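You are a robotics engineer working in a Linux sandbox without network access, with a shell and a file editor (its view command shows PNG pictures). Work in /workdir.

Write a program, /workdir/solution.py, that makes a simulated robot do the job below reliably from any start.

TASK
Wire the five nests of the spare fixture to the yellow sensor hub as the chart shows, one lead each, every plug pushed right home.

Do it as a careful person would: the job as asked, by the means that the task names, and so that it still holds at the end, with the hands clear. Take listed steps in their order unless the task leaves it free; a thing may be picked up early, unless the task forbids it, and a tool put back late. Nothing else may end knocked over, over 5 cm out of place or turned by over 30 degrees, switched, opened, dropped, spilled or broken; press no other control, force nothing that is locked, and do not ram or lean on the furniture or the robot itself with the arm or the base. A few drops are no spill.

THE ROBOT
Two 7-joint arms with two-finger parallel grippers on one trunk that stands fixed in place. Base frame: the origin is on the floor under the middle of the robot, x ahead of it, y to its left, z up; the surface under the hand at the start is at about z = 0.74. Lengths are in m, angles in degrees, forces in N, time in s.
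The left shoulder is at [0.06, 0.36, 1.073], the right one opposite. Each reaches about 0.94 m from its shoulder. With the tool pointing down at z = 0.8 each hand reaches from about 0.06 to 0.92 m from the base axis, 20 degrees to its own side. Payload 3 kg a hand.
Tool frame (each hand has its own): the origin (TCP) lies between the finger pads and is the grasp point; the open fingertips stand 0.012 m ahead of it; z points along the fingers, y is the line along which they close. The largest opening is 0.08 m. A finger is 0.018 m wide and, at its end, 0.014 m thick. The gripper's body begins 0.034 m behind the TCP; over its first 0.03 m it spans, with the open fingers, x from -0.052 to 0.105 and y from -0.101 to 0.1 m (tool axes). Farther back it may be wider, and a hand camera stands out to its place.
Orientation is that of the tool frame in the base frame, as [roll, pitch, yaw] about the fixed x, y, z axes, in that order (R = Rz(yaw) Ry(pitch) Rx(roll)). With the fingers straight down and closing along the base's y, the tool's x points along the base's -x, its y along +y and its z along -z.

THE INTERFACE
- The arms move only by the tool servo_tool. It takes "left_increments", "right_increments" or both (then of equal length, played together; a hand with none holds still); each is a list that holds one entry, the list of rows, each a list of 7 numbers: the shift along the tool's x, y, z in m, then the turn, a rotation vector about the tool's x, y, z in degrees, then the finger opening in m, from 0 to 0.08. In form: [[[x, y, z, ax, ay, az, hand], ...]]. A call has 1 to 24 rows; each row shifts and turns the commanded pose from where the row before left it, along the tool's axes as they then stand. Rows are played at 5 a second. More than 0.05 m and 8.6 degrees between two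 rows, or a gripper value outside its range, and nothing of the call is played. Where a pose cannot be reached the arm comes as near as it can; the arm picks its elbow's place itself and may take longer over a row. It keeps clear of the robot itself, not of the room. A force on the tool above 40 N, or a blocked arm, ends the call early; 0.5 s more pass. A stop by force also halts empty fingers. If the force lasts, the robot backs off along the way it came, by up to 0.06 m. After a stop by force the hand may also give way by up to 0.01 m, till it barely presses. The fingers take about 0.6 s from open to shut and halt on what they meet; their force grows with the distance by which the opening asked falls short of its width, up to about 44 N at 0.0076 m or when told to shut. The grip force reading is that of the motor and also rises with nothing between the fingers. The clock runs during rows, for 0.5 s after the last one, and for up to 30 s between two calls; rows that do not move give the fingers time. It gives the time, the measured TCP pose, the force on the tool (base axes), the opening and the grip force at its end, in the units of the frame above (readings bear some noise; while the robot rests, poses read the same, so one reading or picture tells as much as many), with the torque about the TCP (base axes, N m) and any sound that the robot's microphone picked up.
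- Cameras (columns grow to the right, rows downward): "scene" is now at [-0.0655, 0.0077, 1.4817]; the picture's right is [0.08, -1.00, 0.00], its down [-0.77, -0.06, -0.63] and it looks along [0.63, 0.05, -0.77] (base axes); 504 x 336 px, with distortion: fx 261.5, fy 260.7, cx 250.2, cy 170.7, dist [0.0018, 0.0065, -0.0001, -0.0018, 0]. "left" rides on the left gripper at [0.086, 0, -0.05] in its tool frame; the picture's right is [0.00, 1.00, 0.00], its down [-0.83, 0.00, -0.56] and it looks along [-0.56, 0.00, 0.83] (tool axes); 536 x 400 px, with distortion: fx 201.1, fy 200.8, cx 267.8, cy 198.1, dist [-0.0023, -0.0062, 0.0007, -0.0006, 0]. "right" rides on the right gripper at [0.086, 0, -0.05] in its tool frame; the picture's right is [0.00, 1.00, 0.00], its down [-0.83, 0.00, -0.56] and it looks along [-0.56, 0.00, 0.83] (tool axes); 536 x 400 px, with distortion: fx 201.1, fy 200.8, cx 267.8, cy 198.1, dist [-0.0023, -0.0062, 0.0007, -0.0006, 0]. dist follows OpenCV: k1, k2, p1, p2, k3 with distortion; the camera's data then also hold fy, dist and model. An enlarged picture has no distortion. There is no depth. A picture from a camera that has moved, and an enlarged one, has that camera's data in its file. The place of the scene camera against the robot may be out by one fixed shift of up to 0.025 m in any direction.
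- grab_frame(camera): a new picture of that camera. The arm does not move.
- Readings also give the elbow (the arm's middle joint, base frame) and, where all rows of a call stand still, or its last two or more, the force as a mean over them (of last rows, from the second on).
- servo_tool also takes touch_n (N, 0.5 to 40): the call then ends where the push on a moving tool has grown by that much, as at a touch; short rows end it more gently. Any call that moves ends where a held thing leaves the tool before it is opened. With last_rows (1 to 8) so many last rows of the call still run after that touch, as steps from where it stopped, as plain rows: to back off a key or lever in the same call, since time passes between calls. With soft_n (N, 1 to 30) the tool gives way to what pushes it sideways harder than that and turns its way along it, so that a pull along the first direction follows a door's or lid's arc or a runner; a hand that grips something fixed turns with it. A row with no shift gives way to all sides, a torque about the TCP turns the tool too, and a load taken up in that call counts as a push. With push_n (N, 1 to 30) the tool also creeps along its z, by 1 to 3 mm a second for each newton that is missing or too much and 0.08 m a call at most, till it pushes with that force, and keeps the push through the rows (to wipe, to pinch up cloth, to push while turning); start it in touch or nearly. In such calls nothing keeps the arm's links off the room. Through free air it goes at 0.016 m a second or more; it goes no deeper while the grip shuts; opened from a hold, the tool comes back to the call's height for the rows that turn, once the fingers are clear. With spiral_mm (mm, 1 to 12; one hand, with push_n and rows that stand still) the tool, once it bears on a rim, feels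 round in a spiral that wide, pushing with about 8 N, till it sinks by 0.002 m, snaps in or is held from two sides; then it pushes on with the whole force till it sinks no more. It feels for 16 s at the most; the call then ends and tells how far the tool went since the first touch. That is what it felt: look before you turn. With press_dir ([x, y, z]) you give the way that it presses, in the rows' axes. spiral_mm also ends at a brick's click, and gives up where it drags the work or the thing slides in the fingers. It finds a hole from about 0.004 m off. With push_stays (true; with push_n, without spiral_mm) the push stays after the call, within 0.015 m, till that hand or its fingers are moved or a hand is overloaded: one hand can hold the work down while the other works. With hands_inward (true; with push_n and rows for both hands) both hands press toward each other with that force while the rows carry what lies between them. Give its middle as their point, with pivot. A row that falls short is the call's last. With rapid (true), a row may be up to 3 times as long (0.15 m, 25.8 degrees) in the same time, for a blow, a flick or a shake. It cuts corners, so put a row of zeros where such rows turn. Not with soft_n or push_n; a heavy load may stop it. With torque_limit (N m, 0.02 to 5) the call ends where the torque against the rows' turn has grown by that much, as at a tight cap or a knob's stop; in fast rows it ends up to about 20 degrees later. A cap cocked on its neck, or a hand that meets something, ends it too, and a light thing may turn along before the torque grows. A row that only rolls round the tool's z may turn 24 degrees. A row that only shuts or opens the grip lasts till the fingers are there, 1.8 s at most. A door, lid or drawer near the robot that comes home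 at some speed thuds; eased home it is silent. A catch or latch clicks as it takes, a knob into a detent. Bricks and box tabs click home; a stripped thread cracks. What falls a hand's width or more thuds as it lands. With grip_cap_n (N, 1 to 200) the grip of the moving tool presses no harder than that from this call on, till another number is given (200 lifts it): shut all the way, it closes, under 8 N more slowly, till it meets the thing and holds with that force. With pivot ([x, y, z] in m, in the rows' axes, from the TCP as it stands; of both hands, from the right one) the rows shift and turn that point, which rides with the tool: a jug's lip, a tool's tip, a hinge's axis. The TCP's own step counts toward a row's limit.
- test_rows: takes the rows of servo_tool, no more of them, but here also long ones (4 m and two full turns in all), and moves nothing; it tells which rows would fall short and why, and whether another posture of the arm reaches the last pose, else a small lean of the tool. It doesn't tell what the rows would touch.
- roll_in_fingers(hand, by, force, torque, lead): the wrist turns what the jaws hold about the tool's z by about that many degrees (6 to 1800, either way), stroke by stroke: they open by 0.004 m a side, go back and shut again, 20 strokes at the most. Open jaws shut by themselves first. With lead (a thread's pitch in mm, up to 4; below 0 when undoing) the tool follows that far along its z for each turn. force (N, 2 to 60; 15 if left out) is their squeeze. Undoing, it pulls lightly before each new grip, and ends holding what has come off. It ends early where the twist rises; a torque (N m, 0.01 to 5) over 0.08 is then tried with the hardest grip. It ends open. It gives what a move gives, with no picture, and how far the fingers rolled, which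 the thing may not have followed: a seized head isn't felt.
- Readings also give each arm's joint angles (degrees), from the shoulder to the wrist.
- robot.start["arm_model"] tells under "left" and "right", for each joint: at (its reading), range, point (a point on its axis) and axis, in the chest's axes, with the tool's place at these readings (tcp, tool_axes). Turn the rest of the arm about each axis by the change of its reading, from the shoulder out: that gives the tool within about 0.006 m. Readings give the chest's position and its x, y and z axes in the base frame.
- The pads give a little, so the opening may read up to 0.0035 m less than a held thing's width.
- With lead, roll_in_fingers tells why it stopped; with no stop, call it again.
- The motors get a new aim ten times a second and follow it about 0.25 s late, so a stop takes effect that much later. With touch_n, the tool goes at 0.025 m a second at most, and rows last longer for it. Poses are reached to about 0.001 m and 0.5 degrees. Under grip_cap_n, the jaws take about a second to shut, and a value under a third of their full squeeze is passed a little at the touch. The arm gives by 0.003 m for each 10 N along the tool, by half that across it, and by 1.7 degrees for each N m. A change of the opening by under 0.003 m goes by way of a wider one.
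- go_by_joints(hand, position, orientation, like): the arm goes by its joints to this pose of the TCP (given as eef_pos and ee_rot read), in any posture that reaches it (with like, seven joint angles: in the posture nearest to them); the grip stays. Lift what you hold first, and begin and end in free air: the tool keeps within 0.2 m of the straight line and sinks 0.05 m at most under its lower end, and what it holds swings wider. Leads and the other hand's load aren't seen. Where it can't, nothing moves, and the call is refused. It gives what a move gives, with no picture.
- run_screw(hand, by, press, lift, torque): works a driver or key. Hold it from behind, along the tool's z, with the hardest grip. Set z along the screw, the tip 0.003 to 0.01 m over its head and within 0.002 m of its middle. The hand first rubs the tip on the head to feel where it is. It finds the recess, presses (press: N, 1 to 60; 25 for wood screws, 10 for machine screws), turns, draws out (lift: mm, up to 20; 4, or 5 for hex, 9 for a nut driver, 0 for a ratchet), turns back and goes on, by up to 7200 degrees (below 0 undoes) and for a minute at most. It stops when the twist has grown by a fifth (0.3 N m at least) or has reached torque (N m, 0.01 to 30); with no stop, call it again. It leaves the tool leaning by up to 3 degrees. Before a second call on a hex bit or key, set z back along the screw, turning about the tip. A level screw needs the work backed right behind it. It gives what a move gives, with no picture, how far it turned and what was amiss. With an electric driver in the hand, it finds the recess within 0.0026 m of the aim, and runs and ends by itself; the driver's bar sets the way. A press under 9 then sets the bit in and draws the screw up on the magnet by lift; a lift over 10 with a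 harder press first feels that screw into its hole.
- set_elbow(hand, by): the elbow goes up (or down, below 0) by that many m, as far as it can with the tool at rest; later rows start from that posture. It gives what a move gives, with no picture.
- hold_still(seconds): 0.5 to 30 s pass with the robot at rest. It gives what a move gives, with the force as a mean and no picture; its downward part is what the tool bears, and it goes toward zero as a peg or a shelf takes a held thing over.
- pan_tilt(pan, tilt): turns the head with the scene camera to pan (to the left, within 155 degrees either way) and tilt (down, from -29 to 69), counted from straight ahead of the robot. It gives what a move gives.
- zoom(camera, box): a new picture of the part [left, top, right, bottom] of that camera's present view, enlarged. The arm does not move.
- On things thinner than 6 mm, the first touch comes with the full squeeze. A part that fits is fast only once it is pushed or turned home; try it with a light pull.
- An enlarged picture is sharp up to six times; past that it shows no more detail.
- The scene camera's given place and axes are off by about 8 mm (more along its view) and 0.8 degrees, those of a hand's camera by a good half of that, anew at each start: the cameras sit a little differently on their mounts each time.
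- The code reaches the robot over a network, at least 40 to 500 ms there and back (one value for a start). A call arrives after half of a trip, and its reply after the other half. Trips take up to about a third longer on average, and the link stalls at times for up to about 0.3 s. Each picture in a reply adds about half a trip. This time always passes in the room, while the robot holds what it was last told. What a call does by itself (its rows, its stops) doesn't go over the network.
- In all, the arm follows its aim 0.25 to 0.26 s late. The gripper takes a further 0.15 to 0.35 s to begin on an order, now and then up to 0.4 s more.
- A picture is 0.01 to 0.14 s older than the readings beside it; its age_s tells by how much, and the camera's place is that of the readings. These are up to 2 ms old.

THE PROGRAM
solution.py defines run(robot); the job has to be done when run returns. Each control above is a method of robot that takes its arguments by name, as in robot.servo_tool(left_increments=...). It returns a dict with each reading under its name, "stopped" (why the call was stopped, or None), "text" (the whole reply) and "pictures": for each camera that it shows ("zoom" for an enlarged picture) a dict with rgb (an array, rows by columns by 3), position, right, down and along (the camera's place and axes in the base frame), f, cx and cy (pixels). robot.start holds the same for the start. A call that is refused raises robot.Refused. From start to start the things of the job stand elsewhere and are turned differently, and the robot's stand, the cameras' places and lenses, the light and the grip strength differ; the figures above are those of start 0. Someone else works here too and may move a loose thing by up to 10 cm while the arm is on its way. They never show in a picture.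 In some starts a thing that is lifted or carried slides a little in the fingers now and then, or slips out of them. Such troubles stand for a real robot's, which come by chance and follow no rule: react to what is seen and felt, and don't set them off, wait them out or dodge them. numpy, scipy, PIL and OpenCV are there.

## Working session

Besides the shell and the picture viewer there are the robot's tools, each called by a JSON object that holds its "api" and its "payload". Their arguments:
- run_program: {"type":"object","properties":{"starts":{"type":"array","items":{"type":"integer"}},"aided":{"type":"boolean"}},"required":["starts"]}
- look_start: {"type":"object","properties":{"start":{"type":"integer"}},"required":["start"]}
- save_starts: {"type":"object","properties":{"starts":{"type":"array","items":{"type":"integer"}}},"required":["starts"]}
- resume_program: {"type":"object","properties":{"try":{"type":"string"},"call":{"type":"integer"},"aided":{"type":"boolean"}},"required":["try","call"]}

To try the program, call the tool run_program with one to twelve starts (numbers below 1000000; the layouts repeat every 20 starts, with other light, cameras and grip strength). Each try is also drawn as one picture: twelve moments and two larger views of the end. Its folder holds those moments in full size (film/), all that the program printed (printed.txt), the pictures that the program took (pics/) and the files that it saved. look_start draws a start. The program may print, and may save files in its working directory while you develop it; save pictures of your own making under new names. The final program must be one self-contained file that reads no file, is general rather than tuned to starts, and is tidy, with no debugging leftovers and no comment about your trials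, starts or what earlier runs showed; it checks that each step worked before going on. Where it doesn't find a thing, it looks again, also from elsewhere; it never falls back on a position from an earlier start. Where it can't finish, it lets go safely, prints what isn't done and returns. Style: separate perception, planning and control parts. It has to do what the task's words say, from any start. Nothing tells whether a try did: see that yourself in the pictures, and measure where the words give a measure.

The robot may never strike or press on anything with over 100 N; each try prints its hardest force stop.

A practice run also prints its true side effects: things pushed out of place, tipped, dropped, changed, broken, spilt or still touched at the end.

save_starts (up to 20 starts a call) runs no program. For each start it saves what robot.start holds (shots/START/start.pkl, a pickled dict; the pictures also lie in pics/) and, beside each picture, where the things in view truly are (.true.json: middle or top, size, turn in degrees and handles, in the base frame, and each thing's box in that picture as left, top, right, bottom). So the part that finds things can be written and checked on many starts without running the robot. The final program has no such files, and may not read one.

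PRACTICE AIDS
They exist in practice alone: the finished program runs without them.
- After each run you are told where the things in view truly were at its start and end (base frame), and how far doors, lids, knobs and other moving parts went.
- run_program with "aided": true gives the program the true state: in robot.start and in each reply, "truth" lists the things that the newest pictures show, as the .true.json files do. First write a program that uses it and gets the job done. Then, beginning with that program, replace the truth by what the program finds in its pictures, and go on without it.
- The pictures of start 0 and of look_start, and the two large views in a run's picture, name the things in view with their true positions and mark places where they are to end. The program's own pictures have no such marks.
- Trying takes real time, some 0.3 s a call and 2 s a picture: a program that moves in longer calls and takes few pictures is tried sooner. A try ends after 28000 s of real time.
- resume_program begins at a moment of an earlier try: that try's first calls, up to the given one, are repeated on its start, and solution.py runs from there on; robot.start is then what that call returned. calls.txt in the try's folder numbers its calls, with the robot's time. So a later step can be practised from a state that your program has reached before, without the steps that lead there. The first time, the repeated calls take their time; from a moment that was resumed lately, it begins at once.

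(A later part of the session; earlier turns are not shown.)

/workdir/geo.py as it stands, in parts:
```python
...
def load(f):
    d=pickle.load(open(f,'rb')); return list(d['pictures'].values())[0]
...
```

View /workdir/start0/pics/000_scene.png

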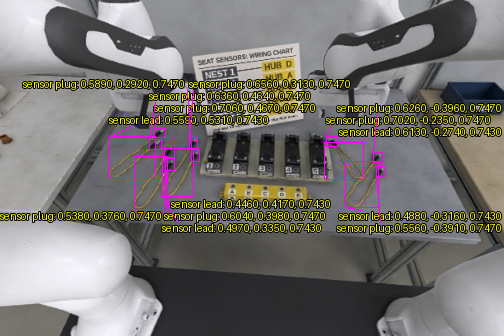

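```bash
cd /workdir && ls runs runs/014* tmp | head -100; cat mont.py; cat geo.py | head -60; cat body.py | head -60; cat runs/013*/log.txt | cut -c1-220 | head -90
```

```text
runs:
002_start1
003_start0
004_start0
005_start0
006_start0
007_start0
007_start4
007_start8
008_start0
009_start0
010_start0
011_start0
012_start0
013_start0
014_start0

runs/014_start0:
calls.txt
film
film.png
log.txt
p
pics
printed.txt
solution.py

tmp:
all.png
cal0.pkl
cal4.pkl
cal8.pkl
m.png
m1.png
o1.png
o2.png
sc0.png
sc12.png
sc16.png
sc4.png
sc8.png
import sys,cv2,numpy as np
def mont(files,out,cols=3,scale=1.0):
    ims=[cv2.imread(f) if isinstance(f,str) else f for f in files]
    ims=[cv2.resize(i,None,fx=scale,fy=scale,interpolation=cv2.INTER_CUBIC if scale>1 else cv2.INTER_AREA) for i in ims]
    H=max(i.shape[0] for i in ims);W=max(i.shape[1] for i in ims)
    R=(len(ims)+cols-1)//cols
    c=np.zeros((R*H,min(cols,len(ims))*W,3),np.uint8)
    for k,i in enumerate(ims):
        y,x=(k//cols)*H,(k%cols)*W
        c[y:y+i.shape[0],x:x+i.shape[1]]=i
        if isinstance(files[k],str): cv2.putText(c,files[k].split('/')[-1][:-4],(x+3,y+14),0,.45,(0,0,255),1)
    cv2.imwrite(out,c)
if __name__=='__main__':
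    mont(sys.argv[3:],'/workdir/tmp/m.png',int(sys.argv[1]),float(sys.argv[2]))
import numpy as np, cv2, pickle
def load(f):
    d=pickle.load(open(f,'rb')); return list(d['pictures'].values())[0]
def K(p): return np.array([[p['f'],0,p['cx']],[0,p.get('fy',p['f']),p['cy']],[0,0,1.]])
def Rc(p): return np.array([p['right'],p['down'],p['along']],float)
def ray(p,uv):
    n=cv2.undistortPoints(np.array(uv,float).reshape(-1,1,2),K(p),np.array(p.get('dist',[0]*5),float)).reshape(-1,2)
    d=np.c_[n,np.ones(len(n))]@Rc(p); return d/np.linalg.norm(d,axis=1,keepdims=True)
def onz(p,uv,z):
    d=ray(p,uv); o=np.array(p['position']); return o+d*((z-o[2])/d[:,2])[:,None]
def proj(p,X):
    X=(np.array(X,float).reshape(-1,3)-p['position'])@Rc(p).T
    return cv2.projectPoints(X,np.zeros(3),np.zeros(3),K(p),np.array(p.get('dist',[0]*5),float))[0].reshape(-1,2)
def tri(obs):
    A=0;b=0
    for p,uv in obs:
        d=ray(p,uv)[0];P=np.eye(3)-np.outer(d,d);A=A+P;b=b+P@p['position']
    return np.linalg.solve(A,b)
def ortho(p,z,x0,x1,y0,y1,res):
    xs=np.arange(x1,x0,-res);ys=np.arange(y1,y0,-res)
    X,Y=np.meshgrid(xs,ys,indexing='ij')
    uv=proj(p,np.c_[X.ravel(),Y.ravel(),np.full(X.size,z)]).reshape(*X.shape,2).astype(np.float32)
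    return cv2.remap(p['rgb'],uv[...,0],uv[...,1],cv2.INTER_CUBIC)[:,:,::-1].copy()
def inhand(m,h,name=None,n=1,jig=True):
    C=[];A=[]
    p0,R0=m.cmd[h]
    for k in range(n):
        if k: m.go(h,p0+np.random.uniform(-.001,.001,3),R0); m.wait()
        p,R=m.pose(h)
        t=min(m.plugs(h,name=name),key=lambda t:np.linalg.norm(t['centre']-p))
        a=R.T@axis_of(t); a*=np.sign(a[2]); C.append(R.T@(t['centre']-p)); A.append(a)
    c=np.mean(C,0);a=np.mean(A,0);a/=np.linalg.norm(a)
    log('INHAND',h,name,(1000*c).round(1),'theta',np.degrees(np.arctan2(a[0],a[2])).round(1),'side',np.degrees(np.arcsin(a[1])).round(1),'abs',t['centre'],t['tilt'],t['yaw'])
    return c,a
def raw(m,h,rows,**kw):
    m.last=m.r.servo_tool(**{h+'_increments':[rows]},**kw); m.odd()
    log('raw',{k:v for k,v in kw.items() if k!='press_dir'},m.pose(h)[0],m.last[h+'_wrist_force'],m.last['time_s']); m.cmd[h]=m.pose(h)
def upright(a,R):
    v=R@a; ax=np.cross(v,[0,0,-1]); return Rot.from_rotvec(ax/np.linalg.norm(ax)*np.arcsin(np.linalg.norm(ax))).as_matrix()@R
def run(robot):
    m=M(robot); m.gap['right']=0; m.gap['left']=0; h='left'
    S=np.array([0.4336,0.0200,0.7742])
    c,a=inhand(m,h)
    m.plugs(h,[228,200,308,380],name='z0'); m.plugs(h,[222,205,312,272],name='z1'); m.plugs(h,[222,255,312,322],name='z2'); m.plugs(h,[222,305,312,372],name='z3')
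    m.smooth('right',[0.47,-0.2,1.0],DOWN)
    inhand(m,h)
    Y=Rz(-25)
    m.smooth(h,[0.43,0.04,0.9],Y@Ry(-34.5)@DOWN)
    inhand(m,h)
    for k,(dx,dy) in enumerate([(0,0),(2,0),(-2,0),(0,2),(-2,-2)]):
        m.smooth(h,[0.43,0.03,0.88],Y@Ry(-10)@DOWN)
        c,a=inhand(m,h,n=4)
        m.plugs(h,[228,200,308,380],name=f'y{k}')
        R=upright(a,Y@Ry(-34.5)@DOWN); tip=c+.028*a
        q=S-R@tip
        dn=[float(x) for x in R.T@[0,0,-1]]
        m.smooth(h,q+[dx*.001,dy*.001,.004],R); m.wait()
        log('START',dx,dy,((m.pose(h)[0]-q)*1000).round(1))
        m.plugs(h,[228,180,308,380],name=f'x{k}')
        raw(m,h,[[0]*7]*8,push_n=20,spiral_mm=4,press_dir=dn)
        log('END',((m.pose(h)[0]-q)*1000).round(1))
        inhand(m,h)
        m.plugs(h,[228,180,308,380],name=f'w{k}')
        p,R=m.pose(h)
        for j in range(1,9):
            m.go(h,p+[0,0,.002*j],R); m.wait()
            log('PULL',j,((m.pose(h)[0]-q)*1000).round(1),m.last['left_wrist_force'])
        m.go(h,p+[0,0,.03],R)
INHAND left None [ 2.5  0.4 12. ] theta 36.9 side -1.1 abs [0.503, 0.079, 1.138] 5 104.0
right sm [ 0.47 -0.2   1.  ] err [ 0.0002 -0.001  -0.0008] 0.32 F [-0.4, -0.9, 0.1] gap 0.0133 J [23.0, -12.9, -1.8, 144.4, -0.6, 48.5, 21.4] t 77.4
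INHAND left None [ 2.5  0.4 12.1] theta 36.9 side -1.1 abs [0.503, 0.079, 1.138] 5 104.0
left sm [0.43 0.04 0.9 ] err [0.0022 0.0011 0.0004] 0.28 F [0.3, 0.8, -0.7] gap 0.014 J [8.2, 7.4, 25.0, 141.8, -110.6, 7.8, 115.5] t 80.4
INHAND left None [ 2.3 -0.3 11. ] theta 42.2 side -2.2 abs [0.436, 0.039, 0.89] 8 79.0
left sm [0.43 0.03 0.88] err [ 0.0029  0.0021 -0.0003] 0.33 F [-0.4, -0.1, 0.0] gap 0.014 J [-5.7, 12.3, 43.9, 143.1, -31.1, 20.9, 40.5] t 82.4
left go [0.4309 0.0294 0.8801] err [ 0.0019  0.0014 -0.0005] 0.24 F [-0.1, -0.4, 0.2] gap 0.014 43.9 stop None t 83.4 []
left go [0.4292 0.0292 0.8793] err [ 0.0019  0.0018 -0.    ] 0.24 F [0.7, 0.3, -0.4] gap 0.014 44.2 stop None t 85.4 []
left go [0.4295 0.0294 0.879 ] err [0.0017 0.0016 0.0004] 0.24 F [-0.8, 0.1, 0.0] gap 0.014 43.3 stop None t 87.4 []
INHAND left None [ 2.1 -0.  11.8] theta 26.5 side -4.1 abs [0.431, 0.031, 0.867] 17 79.0
left sm [0.4302 0.0207 0.8177] err [-0.0004  0.0009  0.0003] 0.41 F [-1.2, -0.4, 0.2] gap 0.014 J [19.6, 21.5, 16.8, 136.1, -100.5, 13.7, 105.2] t 90.4
START 0 0 [-0.3  0.9  4.6]
  TEXT the left tool went since the first touch: [-0.0013, -0.0018, -0.0112]
  TEXT heard: snap
  TEXT stopped in row 8 (left hand): it sank and bears again, or is held from two sides; the commanded pose is now the measured one
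raw {'push_n': 20, 'spiral_mm': 4} [0.4288 0.0195 0.8021] [-0.3, 0.2, 0.2] 97.3
END [ -1.4  -1.2 -11.6]
INHAND left None [ 2.7  0.1 12.2] theta 30.7 side -4.9 abs [0.432, 0.019, 0.79] 4 79.0
left go [0.4288 0.0195 0.8041] err [ 0.     0.    -0.002] 0.14 F [-0.3, 0.1, -5.5] gap 0.014 44.0 stop None t 98.4 []
PULL 1 [ -1.4  -1.2 -11.6] [-1.9, 1.1, -7.7]
left go [0.4288 0.0195 0.8061] err [ 0.0001 -0.0002 -0.0035] 0.1 F [0.5, -0.4, -10.4] gap 0.014 43.9 stop None t 100.2 []
PULL 2 [ -1.4  -1.4 -10.8] [1.2, 1.7, -10.7]
left go [0.4288 0.0195 0.8081] err [ 0.0001 -0.0004 -0.0039] 0.23 F [-0.9, 0.5, -11.3] gap 0.014 43.6 stop None t 102.1 []
PULL 3 [-1.3 -1.6 -9.2] [-1.4, 0.7, -11.1]
left go [0.4288 0.0195 0.8101] err [ 0.0001 -0.0006 -0.0005] 0.14 F [-4.4, 1.2, -0.4] gap 0.014 44.1 stop None t 104.0 []
PULL 4 [-1.3 -1.9 -3.4] [-2.9, 2.0, -1.0]
left go [0.4288 0.0195 0.8121] err [-0.0001 -0.0008 -0.0012] 0.27 F [1.5, -0.3, 2.8] gap 0.014 43.2 stop None t 106.7 []
PULL 5 [-1.5 -1.9 -2.9] [2.5, -0.3, 2.0]
left go [0.4288 0.0195 0.8141] err [-0.0003 -0.0002 -0.0025] 0.2 F [1.1, -2.7, -0.7] gap 0.014 44.0 stop None t 108.6 []
PULL 6 [-1.7 -1.4 -2. ] [1.7, -1.3, -0.7]
left go [0.4288 0.0195 0.8161] err [-0.0002 -0.0007 -0.0013] 0.1 F [0.0, 0.4, 0.4] gap 0.014 43.4 stop None t 111.2 []
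PULL 7 [-1.6 -1.9  1.2] [-0.9, 0.1, 0.5]
left go [0.4288 0.0195 0.8181] err [ 0.     -0.0015 -0.0014] 0.1 F [0.9, 0.5, -0.5] gap 0.014 43.9 stop None t 113.1 []
PULL 8 [-1.3 -2.7  3. ] [-0.1, 0.4, -0.6]
left go [0.4288 0.0195 0.8321] err [ 0.0001 -0.0013 -0.0005] 0.1 F [-0.2, -0.5, -0.4] gap 0.014 44.2 stop None t 115.0 []
left sm [0.43 0.03 0.88] err [ 0.     -0.0026 -0.0024] 0.16 F [0.3, -0.4, -0.7] gap 0.014 J [-1.1, 12.0, 40.0, 143.1, -29.6, 20.1, 39.9] t 116.6
left go [0.4302 0.0293 0.8797] err [-0.0004 -0.002  -0.002 ] 0.14 F [0.7, 0.1, -0.3] gap 0.014 43.5 stop None t 117.6 []
left go [0.43   0.0295 0.8793] err [-0.     -0.0006 -0.0014] 0.14 F [0.2, 0.9, 0.2] gap 0.014 44.1 stop None t 119.6 []
left go [0.4301 0.0306 0.8806] err [ 0.0001 -0.0005 -0.0008] 0.14 F [0.6, 0.4, 0.1] gap 0.014 44.1 stop None t 121.7 []
INHAND left None [ 2.  -0.1 11.6] theta 26.6 side -4.0 abs [0.43, 0.03, 0.868] 17 79.0
left sm [0.4322 0.0208 0.8174] err [ 0.0003 -0.0016 -0.0008] 0.25 F [-0.2, -0.4, 0.5] gap 0.014 J [27.0, 21.5, 9.5, 135.1, -101.7, 11.7, 108.1] t 124.7
START 2 0 [ 2.4 -1.2  3.2]
  TEXT the left tool went since the first touch: [-0.0035, 0.0, -0.0116]
  TEXT heard: snap
  TEXT stopped in row 8 (left hand): it sank and bears again, or is held from two sides; the commanded pose is now the measured one
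raw {'push_n': 20, 'spiral_mm': 4} [0.429  0.0196 0.8017] [-0.4, 1.6, 0.3] 131.8
END [ -1.2  -1.2 -11.7]
INHAND left None [ 2.7  0.  11.8] theta 30.8 side -4.5 abs [0.432, 0.019, 0.79] 4 79.0
left go [0.429  0.0196 0.8037] err [ 0.0002  0.     -0.002 ] 0.22 F [-2.8, -0.4, -5.0] gap 0.014 44.7 stop None t 132.9 []
PULL 1 [ -1.   -1.2 -11.7] [-2.3, -0.5, -6.3]
left go [0.429  0.0196 0.8057] err [ 0.     -0.0001 -0.003 ] 0.23 F [-1.7, -0.2, -11.4] gap 0.014 44.1 stop None t 134.8 []
PULL 2 [ -1.2  -1.3 -10.3] [-2.5, 0.9, -10.1]
left go [0.429  0.0196 0.8077] err [ 0.0002 -0.0003 -0.0028] 0.44 F [-4.1, 0.2, -9.7] gap 0.014 43.6 stop None t 136.7 []
PULL 3 [-1.  -1.5 -8.2] [-4.9, 0.4, -10.1]
  TEXT heard: pop
left go [0.429  0.0196 0.8097] err [ 0.0001 -0.0002  0.0009] 0.1 F [-3.0, 0.7, -0.3] gap 0.014 43.9 stop None t 138.6 []
PULL 4 [-1.1 -1.5 -2.8] [-3.9, 1.4, -1.2]
left go [0.429  0.0196 0.8117] err [ 0.     -0.0003  0.0001] 0.1 F [0.9, -0.8, -0.4] gap 0.014 43.9 stop None t 141.2 []
PULL 5 [-1.3 -1.5 -1.6] [-0.1, -0.5, 0.6]
left go [0.429  0.0196 0.8137] err [ 0.0001 -0.0003 -0.0002] 0.1 F [0.3, -0.1, -0.5] gap 0.014 43.9 stop None t 143.8 []
PULL 6 [-1.1 -1.5 -0. ] [0.2, 1.4, 0.0]
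left go [0.429  0.0196 0.8157] err [0.     0.0006 0.0001] 0.1 F [-0.7, 1.2, 0.8] gap 0.014 43.9 stop None t 145.7 []
PULL 7 [-1.3 -0.7  2.3] [0.6, -0.3, -1.0]
left go [0.429  0.0196 0.8177] err [ 0.0001 -0.0004  0.0003] 0.1 F [0.3, 0.7, -0.3] gap 0.014 44.1 stop None t 147.6 []
PULL 8 [-1.1 -1.6  4.4] [0.5, 0.3, -0.5]
left go [0.429  0.0196 0.8317] err [ 0.0001 -0.0012  0.0001] 0.1 F [0.0, 0.1, -0.6] gap 0.014 44.0 stop None t 149.4 []
left sm [0.43 0.03 0.88] err [-0.001  -0.0007  0.    ] 0.38 F [-0.5, -0.1, -1.0] gap 0.014 J [7.4, 10.0, 32.1, 143.9, -24.6, 19.2, 36.5] t 151.1
left go [0.4309 0.03   0.88  ] err [ 0.0001 -0.0012 -0.0002] 0.38 F [0.4, 0.8, -0.2] gap 0.014 43.9 stop None t 152.0 []
left go [0.4303 0.0298 0.88  ] err [-0.0002 -0.0007  0.0009] 0.38 F [0.2, -0.4, -0.2] gap 0.014 44.0 stop None t 154.1 []
left go [0.4292 0.03   0.8794] err [-0.0002 -0.0004 -0.0002] 0.43 F [0.1, -0.1, -0.5] gap 0.014 44.1 stop None t 156.1 []
INHAND left None [ 2.2  0.  11.8] theta 26.8 side -4.1 abs [0.429, 0.03, 0.867] 17 79.0
left sm [0.4282 0.0207 0.8177] err [-0.0004  0.0007  0.0012] 0.22 F [0.3, 1.1, -0.4] gap 0.014 J [34.4, 20.4, 2.0, 135.7, -101.6, 9.4, 109.6] t 159.1
START -2 0 [-2.5  0.8  5.4]
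  TEXT the left tool went since the first touch: [0.0009, -0.0019, -0.0113]
  TEXT heard: snap
  TEXT stopped in row 8 (left hand): it sank and bears again, or is held from two sides; the commanded pose is now the measured one
raw {'push_n': 20, 'spiral_mm': 4} [0.4286 0.0195 0.8017] [1.1, -0.6, -0.6] 165.6
END [ -1.6  -1.2 -12. ]
INHAND left None [ 2.4  0.2 11.9] theta 31.1 side -4.8 abs [0.432, 0.019, 0.79] 4 79.0
left go [0.4286 0.0195 0.8037] err [ 0.     0.    -0.002] 0.1 F [0.3, 0.4, -5.6] gap 0.014 44.1 stop None t 166.6 []
PULL 1 [ -1.5  -1.2 -12. ] [-1.6, 0.7, -7.7]
left go [0.4286 0.0195 0.8057] err [ 0.0001  0.     -0.0038] 0.2 F [-1.3, 1.3, -10.6] gap 0.014 44.0 stop None t 168.5 []
PULL 2 [ -1.5  -1.3 -11.6] [-2.4, 1.9, -10.6]
left go [0.4286 0.0195 0.8077] err [ 0.0001  0.     -0.0028] 0.14 F [-0.1, 0.8, -9.8] gap 0.014 44.4 stop None t 170.4 []
PULL 3 [-1.5 -1.2 -8.7] [0.1, 0.6, -9.0]
left go [0.4286 0.0195 0.8097] err [ 0.     -0.0006 -0.0008] 0.4 F [0.5, 3.3, -2.9] gap 0.014 43.8 stop None t 172.3 []
PULL 4 [-1.6 -1.8 -4.7] [0.1, 2.6, -3.4]
  TEXT heard: pop
left go [0.4286 0.0195 0.8117] err [-0.0001 -0.0005 -0.0003] 0.18 F [0.4, 1.3, -0.4] gap 0.014 43.7 stop None t 174.2 []
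PULL 5 [-1.7 -1.7 -2.5] [0.6, 1.2, 1.4]
```

```bash
cd /workdir && python3 -c "
import json,glob
for s in range(20):
    f=glob.glob(f'shots/{s}/pics/*scene*.true.json')[0]
    d=json.load(open(f))
    d=d if isinstance(d,list) else d.get('things',d)
    hub=[t for t in d if 'hub' in t['name']]
    if s==0: print(set(t['name'] for t in d)); print([t for t in d if t['name']=='sensor plug'][0]); print(hub[:1])
    print(s,[ (round(t['centre'][0],2),round(t['centre'][1],2),int(t['yaw']+90)%360) for t in d if t['name']=='sensor plug'])
"
```

```text
{'sensor lead', 'sensor plug'}
{'name': 'sensor plug', 'centre': [0.706, 0.467, 0.747], 'size': [0.015, 0.015, 0.056], 'yaw': -119.0, 'tilt': 90, 'foot_top_z': [0.74, 0.755], 'box': [154, 128, 165, 137]}
[]
0 [(0.71, 0.47, 331), (0.64, 0.46, 331), (0.6, 0.4, 348), (0.54, 0.38, 348), (0.66, 0.31, 347), (0.59, 0.29, 347), (0.73, -0.17, 38), (0.7, -0.23, 38), (0.63, -0.4, 324), (0.56, -0.39, 324)]
1 [(0.72, 0.44, 336), (0.65, 0.43, 336), (0.71, 0.37, 16), (0.67, 0.32, 22), (0.72, 0.26, 344), (0.64, 0.25, 327), (0.76, -0.27, 17), (0.71, -0.32, 17), (0.77, -0.37, 331), (0.7, -0.38, 331)]
2 [(0.87, 0.41, 9), (0.81, 0.37, 9), (0.66, 0.35, 1), (0.6, 0.31, 1), (0.81, 0.29, 346), (0.74, 0.27, 346), (0.84, -0.18, 16), (0.79, -0.23, 16), (0.75, -0.29, 337), (0.68, -0.3, 337)]
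3 [(0.87, 0.41, 356), (0.81, 0.38, 356), (0.71, 0.34, 339), (0.64, 0.33, 339), (0.76, 0.29, 2), (0.7, 0.25, 2), (0.84, -0.24, 25), (0.81, -0.3, 25), (0.7, -0.45, 329), (0.63, -0.45, 329)]
4 [(0.76, 0.38, 352), (0.68, 0.36, 353), (0.78, 0.29, 346), (0.71, 0.28, 342), (0.71, 0.19, 322), (0.64, 0.2, 322), (0.78, -0.28, 15), (0.72, -0.33, 15), (0.63, -0.45, 339), (0.56, -0.46, 339)]
5 [(0.64, 0.35, 23), (0.6, 0.29, 20), (0.84, 0.25, 1), (0.78, 0.21, 1), (0.66, 0.15, 341), (0.59, 0.14, 340), (0.7, -0.4, 21), (0.66, -0.45, 21), (0.77, -0.45, 23), (0.73, -0.51, 23)]
6 [(0.67, 0.48, 359), (0.61, 0.44, 359), (0.56, 0.41, 4), (0.5, 0.37, 4), (0.64, 0.34, 33), (0.61, 0.29, 33), (0.62, -0.24, 8), (0.57, -0.28, 8), (0.68, -0.34, 17), (0.64, -0.39, 17)]
7 [(0.71, 0.49, 6), (0.65, 0.45, 6), (0.75, 0.42, 25), (0.71, 0.37, 25), (0.84, 0.35, 16), (0.79, 0.3, 16), (0.72, -0.26, 330), (0.66, -0.26, 330), (0.8, -0.36, 353), (0.73, -0.39, 353)]
8 [(0.59, 0.42, 0), (0.54, 0.38, 2), (0.75, 0.44, 17), (0.7, 0.39, 17), (0.65, 0.32, 342), (0.58, 0.31, 342), (0.72, -0.28, 321), (0.65, -0.27, 321), (0.59, -0.33, 354), (0.53, -0.35, 354)]
9 [(0.62, 0.34, 358), (0.56, 0.31, 358), (0.68, 0.25, 331), (0.6, 0.25, 331), (0.65, 0.19, 353), (0.59, 0.16, 353), (0.59, -0.39, 329), (0.52, -0.39, 329), (0.59, -0.49, 21), (0.54, -0.55, 21)]
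10 [(0.72, 0.45, 356), (0.66, 0.41, 356), (0.6, 0.34, 348), (0.53, 0.32, 348), (0.68, 0.28, 348), (0.62, 0.26, 348), (0.68, -0.29, 347), (0.62, -0.32, 347), (0.66, -0.39, 353), (0.59, -0.42, 353)]
11 [(0.74, 0.34, 342), (0.68, 0.32, 342), (0.64, 0.23, 328), (0.57, 0.24, 328), (0.85, 0.18, 332), (0.78, 0.17, 332), (0.81, -0.41, 356), (0.74, -0.45, 356), (0.62, -0.5, 32), (0.58, -0.56, 32)]
12 [(0.71, 0.42, 9), (0.66, 0.37, 9), (0.87, 0.3, 359), (0.81, 0.26, 359), (0.6, 0.24, 343), (0.54, 0.22, 343), (0.68, -0.3, 12), (0.63, -0.35, 12), (0.78, -0.36, 325), (0.71, -0.36, 325)]
13 [(0.81, 0.39, 14), (0.77, 0.34, 14), (0.7, 0.3, 356), (0.64, 0.27, 354), (0.84, 0.26, 30), (0.81, 0.2, 30), (0.7, -0.34, 337), (0.63, -0.35, 337), (0.78, -0.43, 22), (0.74, -0.48, 22)]
14 [(0.72, 0.36, 353), (0.66, 0.33, 353), (0.62, 0.29, 349), (0.56, 0.26, 349), (0.71, 0.26, 0), (0.65, 0.22, 0), (0.68, -0.35, 350), (0.61, -0.37, 350), (0.67, -0.44, 349), (0.6, -0.46, 349)]
15 [(0.56, 0.32, 357), (0.5, 0.29, 357), (0.61, 0.28, 349), (0.54, 0.25, 349), (0.69, 0.2, 17), (0.65, 0.15, 17), (0.62, -0.4, 12), (0.57, -0.45, 12), (0.58, -0.51, 29), (0.55, -0.57, 29)]
16 [(0.56, 0.35, 5), (0.5, 0.31, 5), (0.61, 0.24, 7), (0.56, 0.2, 7), (0.65, 0.16, 357), (0.59, 0.12, 357), (0.57, -0.39, 335), (0.5, -0.39, 331), (0.66, -0.47, 349), (0.59, -0.49, 348)]
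17 [(0.82, 0.38, 338), (0.75, 0.37, 338), (0.77, 0.3, 350), (0.7, 0.28, 350), (0.64, 0.2, 36), (0.61, 0.13, 36), (0.74, -0.33, 11), (0.68, -0.39, 8), (0.8, -0.39, 4), (0.74, -0.43, 3)]
18 [(0.79, 0.44, 0), (0.73, 0.41, 0), (0.56, 0.34, 339), (0.5, 0.33, 340), (0.56, 0.26, 324), (0.48, 0.27, 322), (0.6, -0.31, 12), (0.55, -0.35, 12), (0.56, -0.42, 359), (0.5, -0.45, 359)]
19 [(0.68, 0.51, 359), (0.61, 0.47, 355), (0.72, 0.4, 338), (0.65, 0.39, 338), (0.74, 0.3, 351), (0.68, 0.27, 351), (0.78, -0.26, 335), (0.71, -0.27, 335), (0.82, -0.34, 8), (0.77, -0.38, 8)]
```

View /workdir/runs/014_start0/film.png

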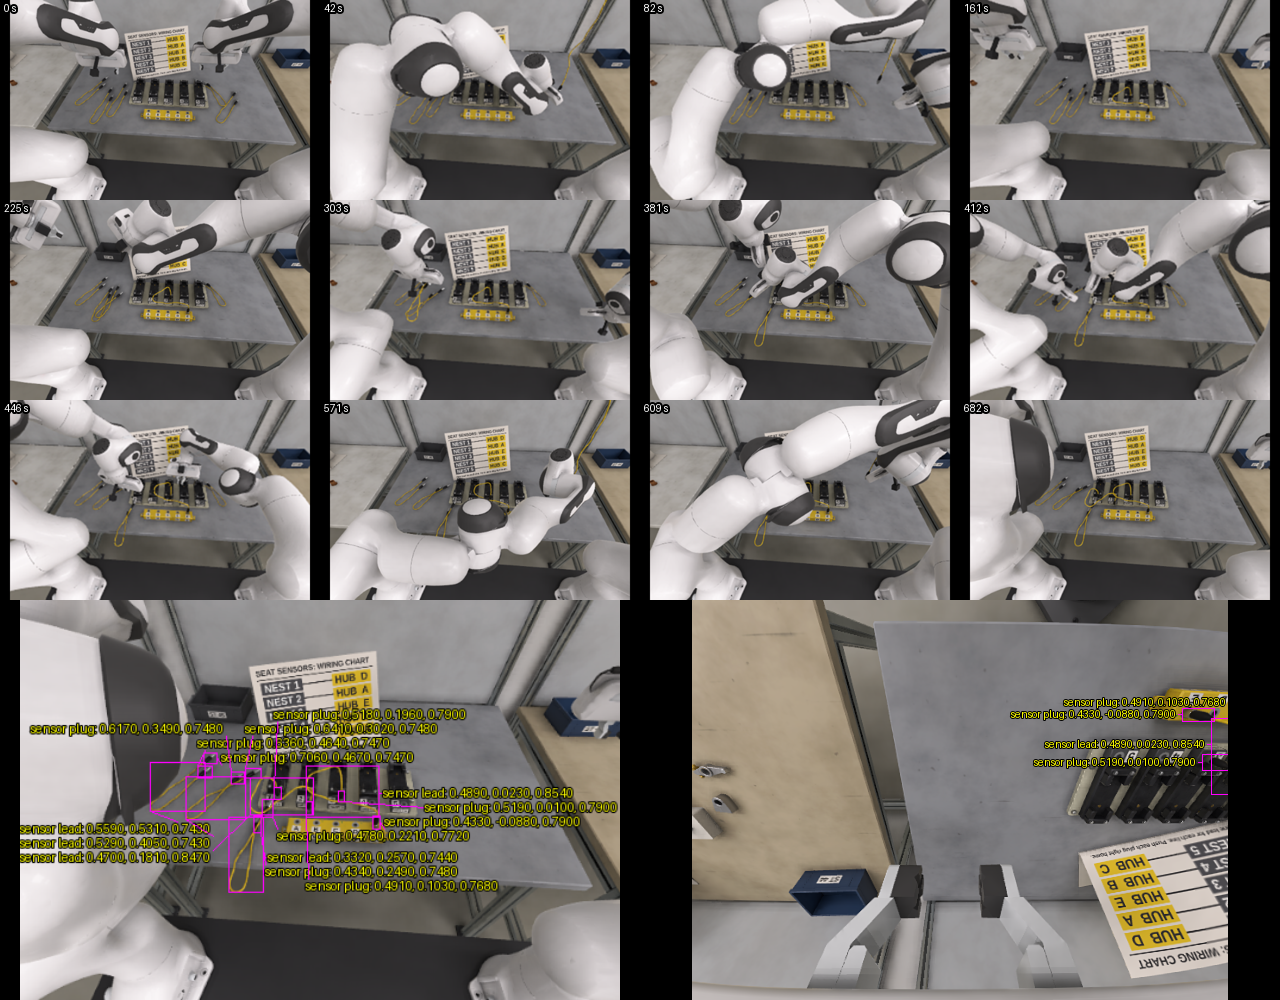

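```bash
cd /workdir && cat runs/014*/log.txt | cut -c1-200 | head -100; cat runs/014*/printed.txt | head -30
```

```text
#1 t3.0   L12 [450, 501, 1100] F[0, 0, -1] g80.2 J[-6, -25, -11, 139, -5, 65, -15] R12 [450, -499, 1098] F[0, -1, 0] g80.3 J[0, -25, -17, 139, -8, 65, -12]
==== lead 3 E
#2 t4.6   R5 [502, -361, 1098] F[0, 0, -1] g80.3 J[6, -19, -6, 135, -2, 64, 1]
#4 t8.1   R14 [560, -376, 1075] F[0, -1, 0] g29.9 J[13, -8, -15, 127, -2, 60, -71]
#5 t11.5   R14 [620, -392, 1050] F[0, 0, 1] g29.9 J[13, 3, -17, 117, 1, 59, -147]
#6 t13.7   R8 [619, -392, 830] F[0, 0, 0] g29.9 J[11, 25, -14, 124, 12, 31, -155]
#9 t16.7   R6 [621, -392, 765] F[0, 0, 1] g29.9 J[10, 34, -12, 122, 16, 24, -158]
#10 t18.9  {'touch_n': 3} R7 [622, -391, 752] F[0, 0, -1] g29.9 J[10, 36, -11, 121, 16, 23, -158]
   TEXT stopped in row 7 (right hand): the force on the tool changed by as much as was asked; the commanded pose now lies on the row's line, as far along as the tool got
#12 t21.4   R4 [622, -391, 752] F[1, 0, 0] g29.9 J[10, 36, -11, 121, 16, 23, -158]
#13 t22.9 grip  R3 [622, -391, 753] F[0, 0, 0] g13.2 J[9, 36, -11, 121, 17, 23, -159]
#14 t26.7   R16 [619, -391, 1053] F[1, 0, -1] g13.2 J[12, 3, -16, 117, 1, 59, -148]
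#16 t29.9   R12 [560, -340, 1180] F[0, 1, -1] g13.2 J[17, -29, -17, 148, -28, 16, -155]
#18 t35.5   R17 [561, -340, 1350] F[0, 0, 0] g13.2 J[25, -33, -17, 126, -21, 42, -163]
#20 t39.2   L15 [421, 50, 1121] F[0, 0, 0] g80.2 J[36, -27, 3, 149, 21, 28, -32]
#21 t42.2 catch  L12 [463, -249, 920] F[1, 1, 0] g80.2 J[54, 32, 1, 108, -3, 7, 2]
HANG [0.519, -0.345, 0.894] 2
HANG [0.519, -0.345, 0.894] 2
#25 t48.7 catch  L5 [502, -279, 906] F[0, 0, 0] g80.2 J[52, 41, 3, 95, -3, 11, 0]
HANG [0.519, -0.344, 0.894] 2
HANG [0.519, -0.344, 0.894] 2
#30 t55.4 catch  L10 [537, -331, 906] F[0, 0, 0] g80.2 J[52, 52, 3, 75, -3, 20, 0]
#31 t58.5 catch  L8 [518, -343, 905] F[0, 0, 0] g32.4 J[55, 51, 2, 75, -3, 20, 2]
#33 t60.3 catch/grip  L3 [518, -343, 905] F[1, 0, 0] g13.9 J[55, 51, 2, 75, -3, 20, 2]
#36 t64.9   L18 [500, -210, 1120] F[0, -1, 0] g13.8 J[16, 16, 36, 112, -17, 10, -82] R18 [520, -469, 1160] F[0, 0, -1] g13.2 J[33, -37, -49, 137, 10, 49, -160]
#38 t69.4   L19 [547, -383, 1350] F[-1, 0, -1] g13.8 J[38, 51, 39, 41, -50, 20, -159] R19 [490, -381, 980] F[0, -1, 0] g13.3 J[23, -20, -28, 159, 39, 19, -81]
#40 t71.1 grip  R3 [490, -381, 980] F[0, -1, 0] g29.6 J[23, -20, -28, 159, 39, 19, -81]
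#43 t75.7 grip  R3 [490, -381, 980] F[0, 0, 0] g80.0 J[23, -20, -28, 159, 39, 19, -81]
#44 t77.1 catch  R4 [435, -408, 922] F[0, 0, 0] g80.0 J[30, -22, -41, 167, 50, 13, -99]
HANG [0.517, -0.328, 0.953] 5
HANG [0.513, -0.326, 0.953] 5
#48 t83.8 catch  R6 [482, -388, 965] F[0, 0, 0] g80.0 J[26, -19, -32, 161, 43, 17, -85]
HANG [0.54, -0.306, 0.953] 1
HANG [0.53, -0.317, 0.953] 2
#53 t91.2 catch  R14 [551, -331, 965] F[0, 0, 0] g80.0 J[36, -6, -32, 148, 55, 18, -87]
#54 t94.5 catch  R8 [536, -312, 966] F[0, 0, -1] g32.6 J[52, -11, -45, 152, 47, 12, -79]
#56 t96.2 catch/grip  R3 [536, -312, 966] F[0, 0, 1] g13.8 J[52, -11, -45, 152, 47, 12, -79]
#59 t99.5   L12 [520, -169, 1140] F[0, 0, 1] g13.8 J[14, 19, 42, 93, -25, 55, -143] R12 [520, -442, 1140] F[1, 1, 0] g13.8 J[8, -27, -19, 139, 1, 48, -31]
#61 t102.3   L10 [521, 93, 1062] F[1, 1, 0] g13.8 J[-4, -2, 33, 122, 1, 60, -150] R10 [434, -170, 1060] F[0, 0, 0] g13.8 J[14, -22, 12, 143, 5, 58, 22]
INHAND left [2.9, -0.1, 13.5] 24 [   0.    0. -180.]
INHAND right [3.0, -0.3, 10.1] 30 [0. 0. 0.]
#67 t108.0   L12 [518, 9, 856] F[0, 0, 0] g13.8 J[5, 36, 32, 104, -5, 63, -141] R12 [414, -210, 978] F[-1, 0, 0] g13.8 J[9, -28, 17, 167, -1, 21, 27]
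#71 t111.8  {'touch_n': 5} L8 [523, 11, 817] F[0, 0, -1] g13.8 J[6, 41, 30, 103, -7, 60, -141]
#73 t118.0 press {'push_n': 20, 'spiral_mm': 4} L8 [521, 10, 803] F[1, -1, 1] g13.8 J[6, 43, 30, 102, -7, 60, -141]
   TEXT the left tool went since the first touch: [-0.0022, -0.0007, -0.0119]
   TEXT heard: snap
   TEXT stopped in row 8 (left hand): it sank and bears again, or is held from two sides; the commanded pose is now the measured one
PRESS True [-1.1, 0.3, -12.4]
#76 t120.8 grip  L3 [521, 10, 803] F[-1, 0, 1] g27.7 J[6, 43, 30, 102, -7, 60, -141]
#77 t123.2  {'touch_n': 5} L7 [549, 10, 830] F[0, 2, 0] g27.7 J[6, 43, 30, 97, -8, 65, -142]
#78 t127.0   L16 [568, 11, 1030] F[-1, 0, 0] g27.7 J[3, 31, 34, 84, -3, 88, -142]
#79 t131.2   L18 [509, 255, 1065] F[0, 0, 1] g27.7 J[-9, -8, 20, 126, 5, 73, -81]
#80 t135.4   L18 [450, 499, 1101] F[0, 0, 0] g27.7 J[-30, -25, 9, 139, 4, 65, -23]
#82 t138.2   R10 [432, -89, 853] F[0, 0, -1] g13.8 J[-72, -27, 110, 155, -30, -9, 77]
#86 t142.0  {'touch_n': 5} R8 [430, -87, 815] F[0, 0, 0] g13.8 J[-79, -35, 119, 153, -28, -15, 79]
#88 t148.0 press {'push_n': 20, 'spiral_mm': 4} R8 [430, -88, 801] F[-1, 0, 1] g13.8 J[-80, -39, 121, 153, -26, -18, 80]
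   TEXT the right tool went since the first touch: [-0.0002, -0.0001, -0.006]
   TEXT heard: snap
   TEXT stopped in row 8 (right hand): it sank and bears again, or is held from two sides; the commanded pose is now the measured one
PRESS True [-1.1, 0.0, -11.9]
#91 t150.8 grip  R3 [430, -88, 801] F[0, 0, 0] g28.0 J[-80, -39, 121, 153, -26, -18, 80]
#92 t153.2  {'touch_n': 5} R7 [401, -87, 827] F[0, 0, 1] g28.0 J[-69, -32, 113, 158, -25, -14, 79]
#93 t157.1   R16 [382, -88, 1027] F[0, 1, 0] g28.0 J[11, -32, 34, 161, -8, 24, 52]
#94 t160.5   R14 [449, -501, 1100] F[0, 0, -1] g28.0 J[4, -26, -21, 139, -10, 65, -11]
SEATED [([0.433, -0.088, 0.79], 0), ([0.518, 0.01, 0.79], 0)]
==== lead 2 A
#97 t162.6   L5 [500, 359, 1100] F[0, 0, 0] g27.7 J[-22, -21, 21, 135, 8, 65, -6]
#99 t167.1   L19 [575, 337, 1076] F[0, -1, -1] g29.7 J[-11, -5, 13, 124, 1, 61, -95]
#100 t171.5   L19 [649, 315, 1050] F[0, 0, -1] g29.7 J[-9, 8, 14, 110, -2, 61, -187]
#101 t173.7   L8 [648, 315, 833] F[0, 0, 0] g29.7 J[-10, 28, 14, 118, -12, 34, -180]
#104 t176.7   L6 [647, 315, 764] F[0, 0, 1] g29.7 J[-8, 37, 12, 116, -16, 27, -177]
#105 t178.1  {'touch_n': 3} L7 [648, 315, 762] F[-1, 0, 0] g29.7 J[-8, 37, 12, 116, -16, 27, -177]
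   TEXT stopped in row 4 (left hand): the force on the tool changed by as much as was asked; the commanded pose now lies on the row's line, as far along as the tool got
#107 t180.6   L4 [648, 314, 763] F[0, 0, 0] g29.7 J[-8, 37, 12, 116, -16, 27, -177]
#108 t182.4 grip  L3 [649, 314, 766] F[2, 0, 6] g0.0 J[-9, 37, 12, 115, -16, 28, -177]
#109 t186.2   L16 [649, 314, 1052] F[0, -1, 0] g0.0 J[-16, 9, 21, 110, -3, 61, -186]
#111 t188.7   L9 [562, 358, 1182] F[0, 0, 0] g0.0 J[-12, -29, 14, 148, 18, 16, -193]
#113 t194.3   L17 [558, 358, 1348] F[1, 0, 1] g0.0 J[-16, -33, 12, 127, 13, 40, -189]
#115 t198.1   R15 [420, -50, 1121] F[1, 1, 0] g28.0 J[45, -27, -6, 149, 13, 28, -27]
#116 t201.3 catch  R13 [459, 268, 920] F[-1, 0, 0] g79.8 J[62, 34, -4, 104, 10, 9, -7]
HANG [0.538, 0.376, 0.747] 90
HANG [0.538, 0.376, 0.747] 90
#120 t209.8 catch  R15 [527, 311, 762] F[-2, -1, 5] g79.8 J[56, 65, -1, 74, 8, 8, -9]
HANG [0.538, 0.376, 0.747] 90
HANG [0.538, 0.376, 0.747] 90
#125 t216.4 catch  R10 [556, 362, 763] F[-4, -2, 9] g80.1 J[56, 84, -1, 37, 7, 26, -6]
#126 t219.0 catch  R8 [538, 374, 759] F[2, 0, 5] g32.2 J[58, 84, -3, 37, 6, 26, -3]
#128 t220.7 catch/grip  R3 [538, 375, 759] F[1, 0, 5] g0.0 J[58, 84, -3, 37, 6, 25, -3]
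#131 t225.2   L18 [520, 490, 1159] F[0, 0, 0] g0.0 J[-12, -20, -14, 133, 39, 61, -183] R18 [503, 226, 1117] F[0, 1, 0] g0.0 J[24, 17, 29, 109, -12, 10, -86]
#133 t229.7   L19 [493, 400, 981] F[0, 0, 0] g0.0 J[-15, -16, 8, 156, 58, 30, -97] R19 [549, 396, 1341] F[0, -1, -1] g0.0 J[47, 58, 35, 25, -39, 26, -167]
   TEXT right hand out of reach, approached as far as the arm can: row 18 (row 18: the arm is stretched; short by 0.005 m and 2.0 degrees)
#135 t231.4 grip  L3 [493, 400, 981] F[0, -1, 1] g29.8 J[-15, -16, 8, 156, 58, 30, -97]
#138 t236.2 grip  L3 [493, 400, 981] F[0, 0, 0] g79.5 J[-15, -16, 8, 156, 58, 30, -97]
#139 t237.5 catch  L4 [433, 432, 920] F[0, 0, 0] g79.5 J[-15, -14, 2, 163, 68, 27, -114]
HANG [0.566, 0.332, 0.748] 90
HANG [0.566, 0.332, 0.748] 90
#143 t246.3 catch  L16 [535, 389, 760] F[0, 0, 0] g79.5 J[-7, 27, 4, 135, 107, 20, -148]
HANG [0.566, 0.332, 0.748] 90
HANG [0.566, 0.332, 0.748] 90
#148 t253.0 catch  L10 [580, 352, 760] F[0, 1, -1] g79.5 J[-4, 31, 6, 128, 106, 17, -142]
```

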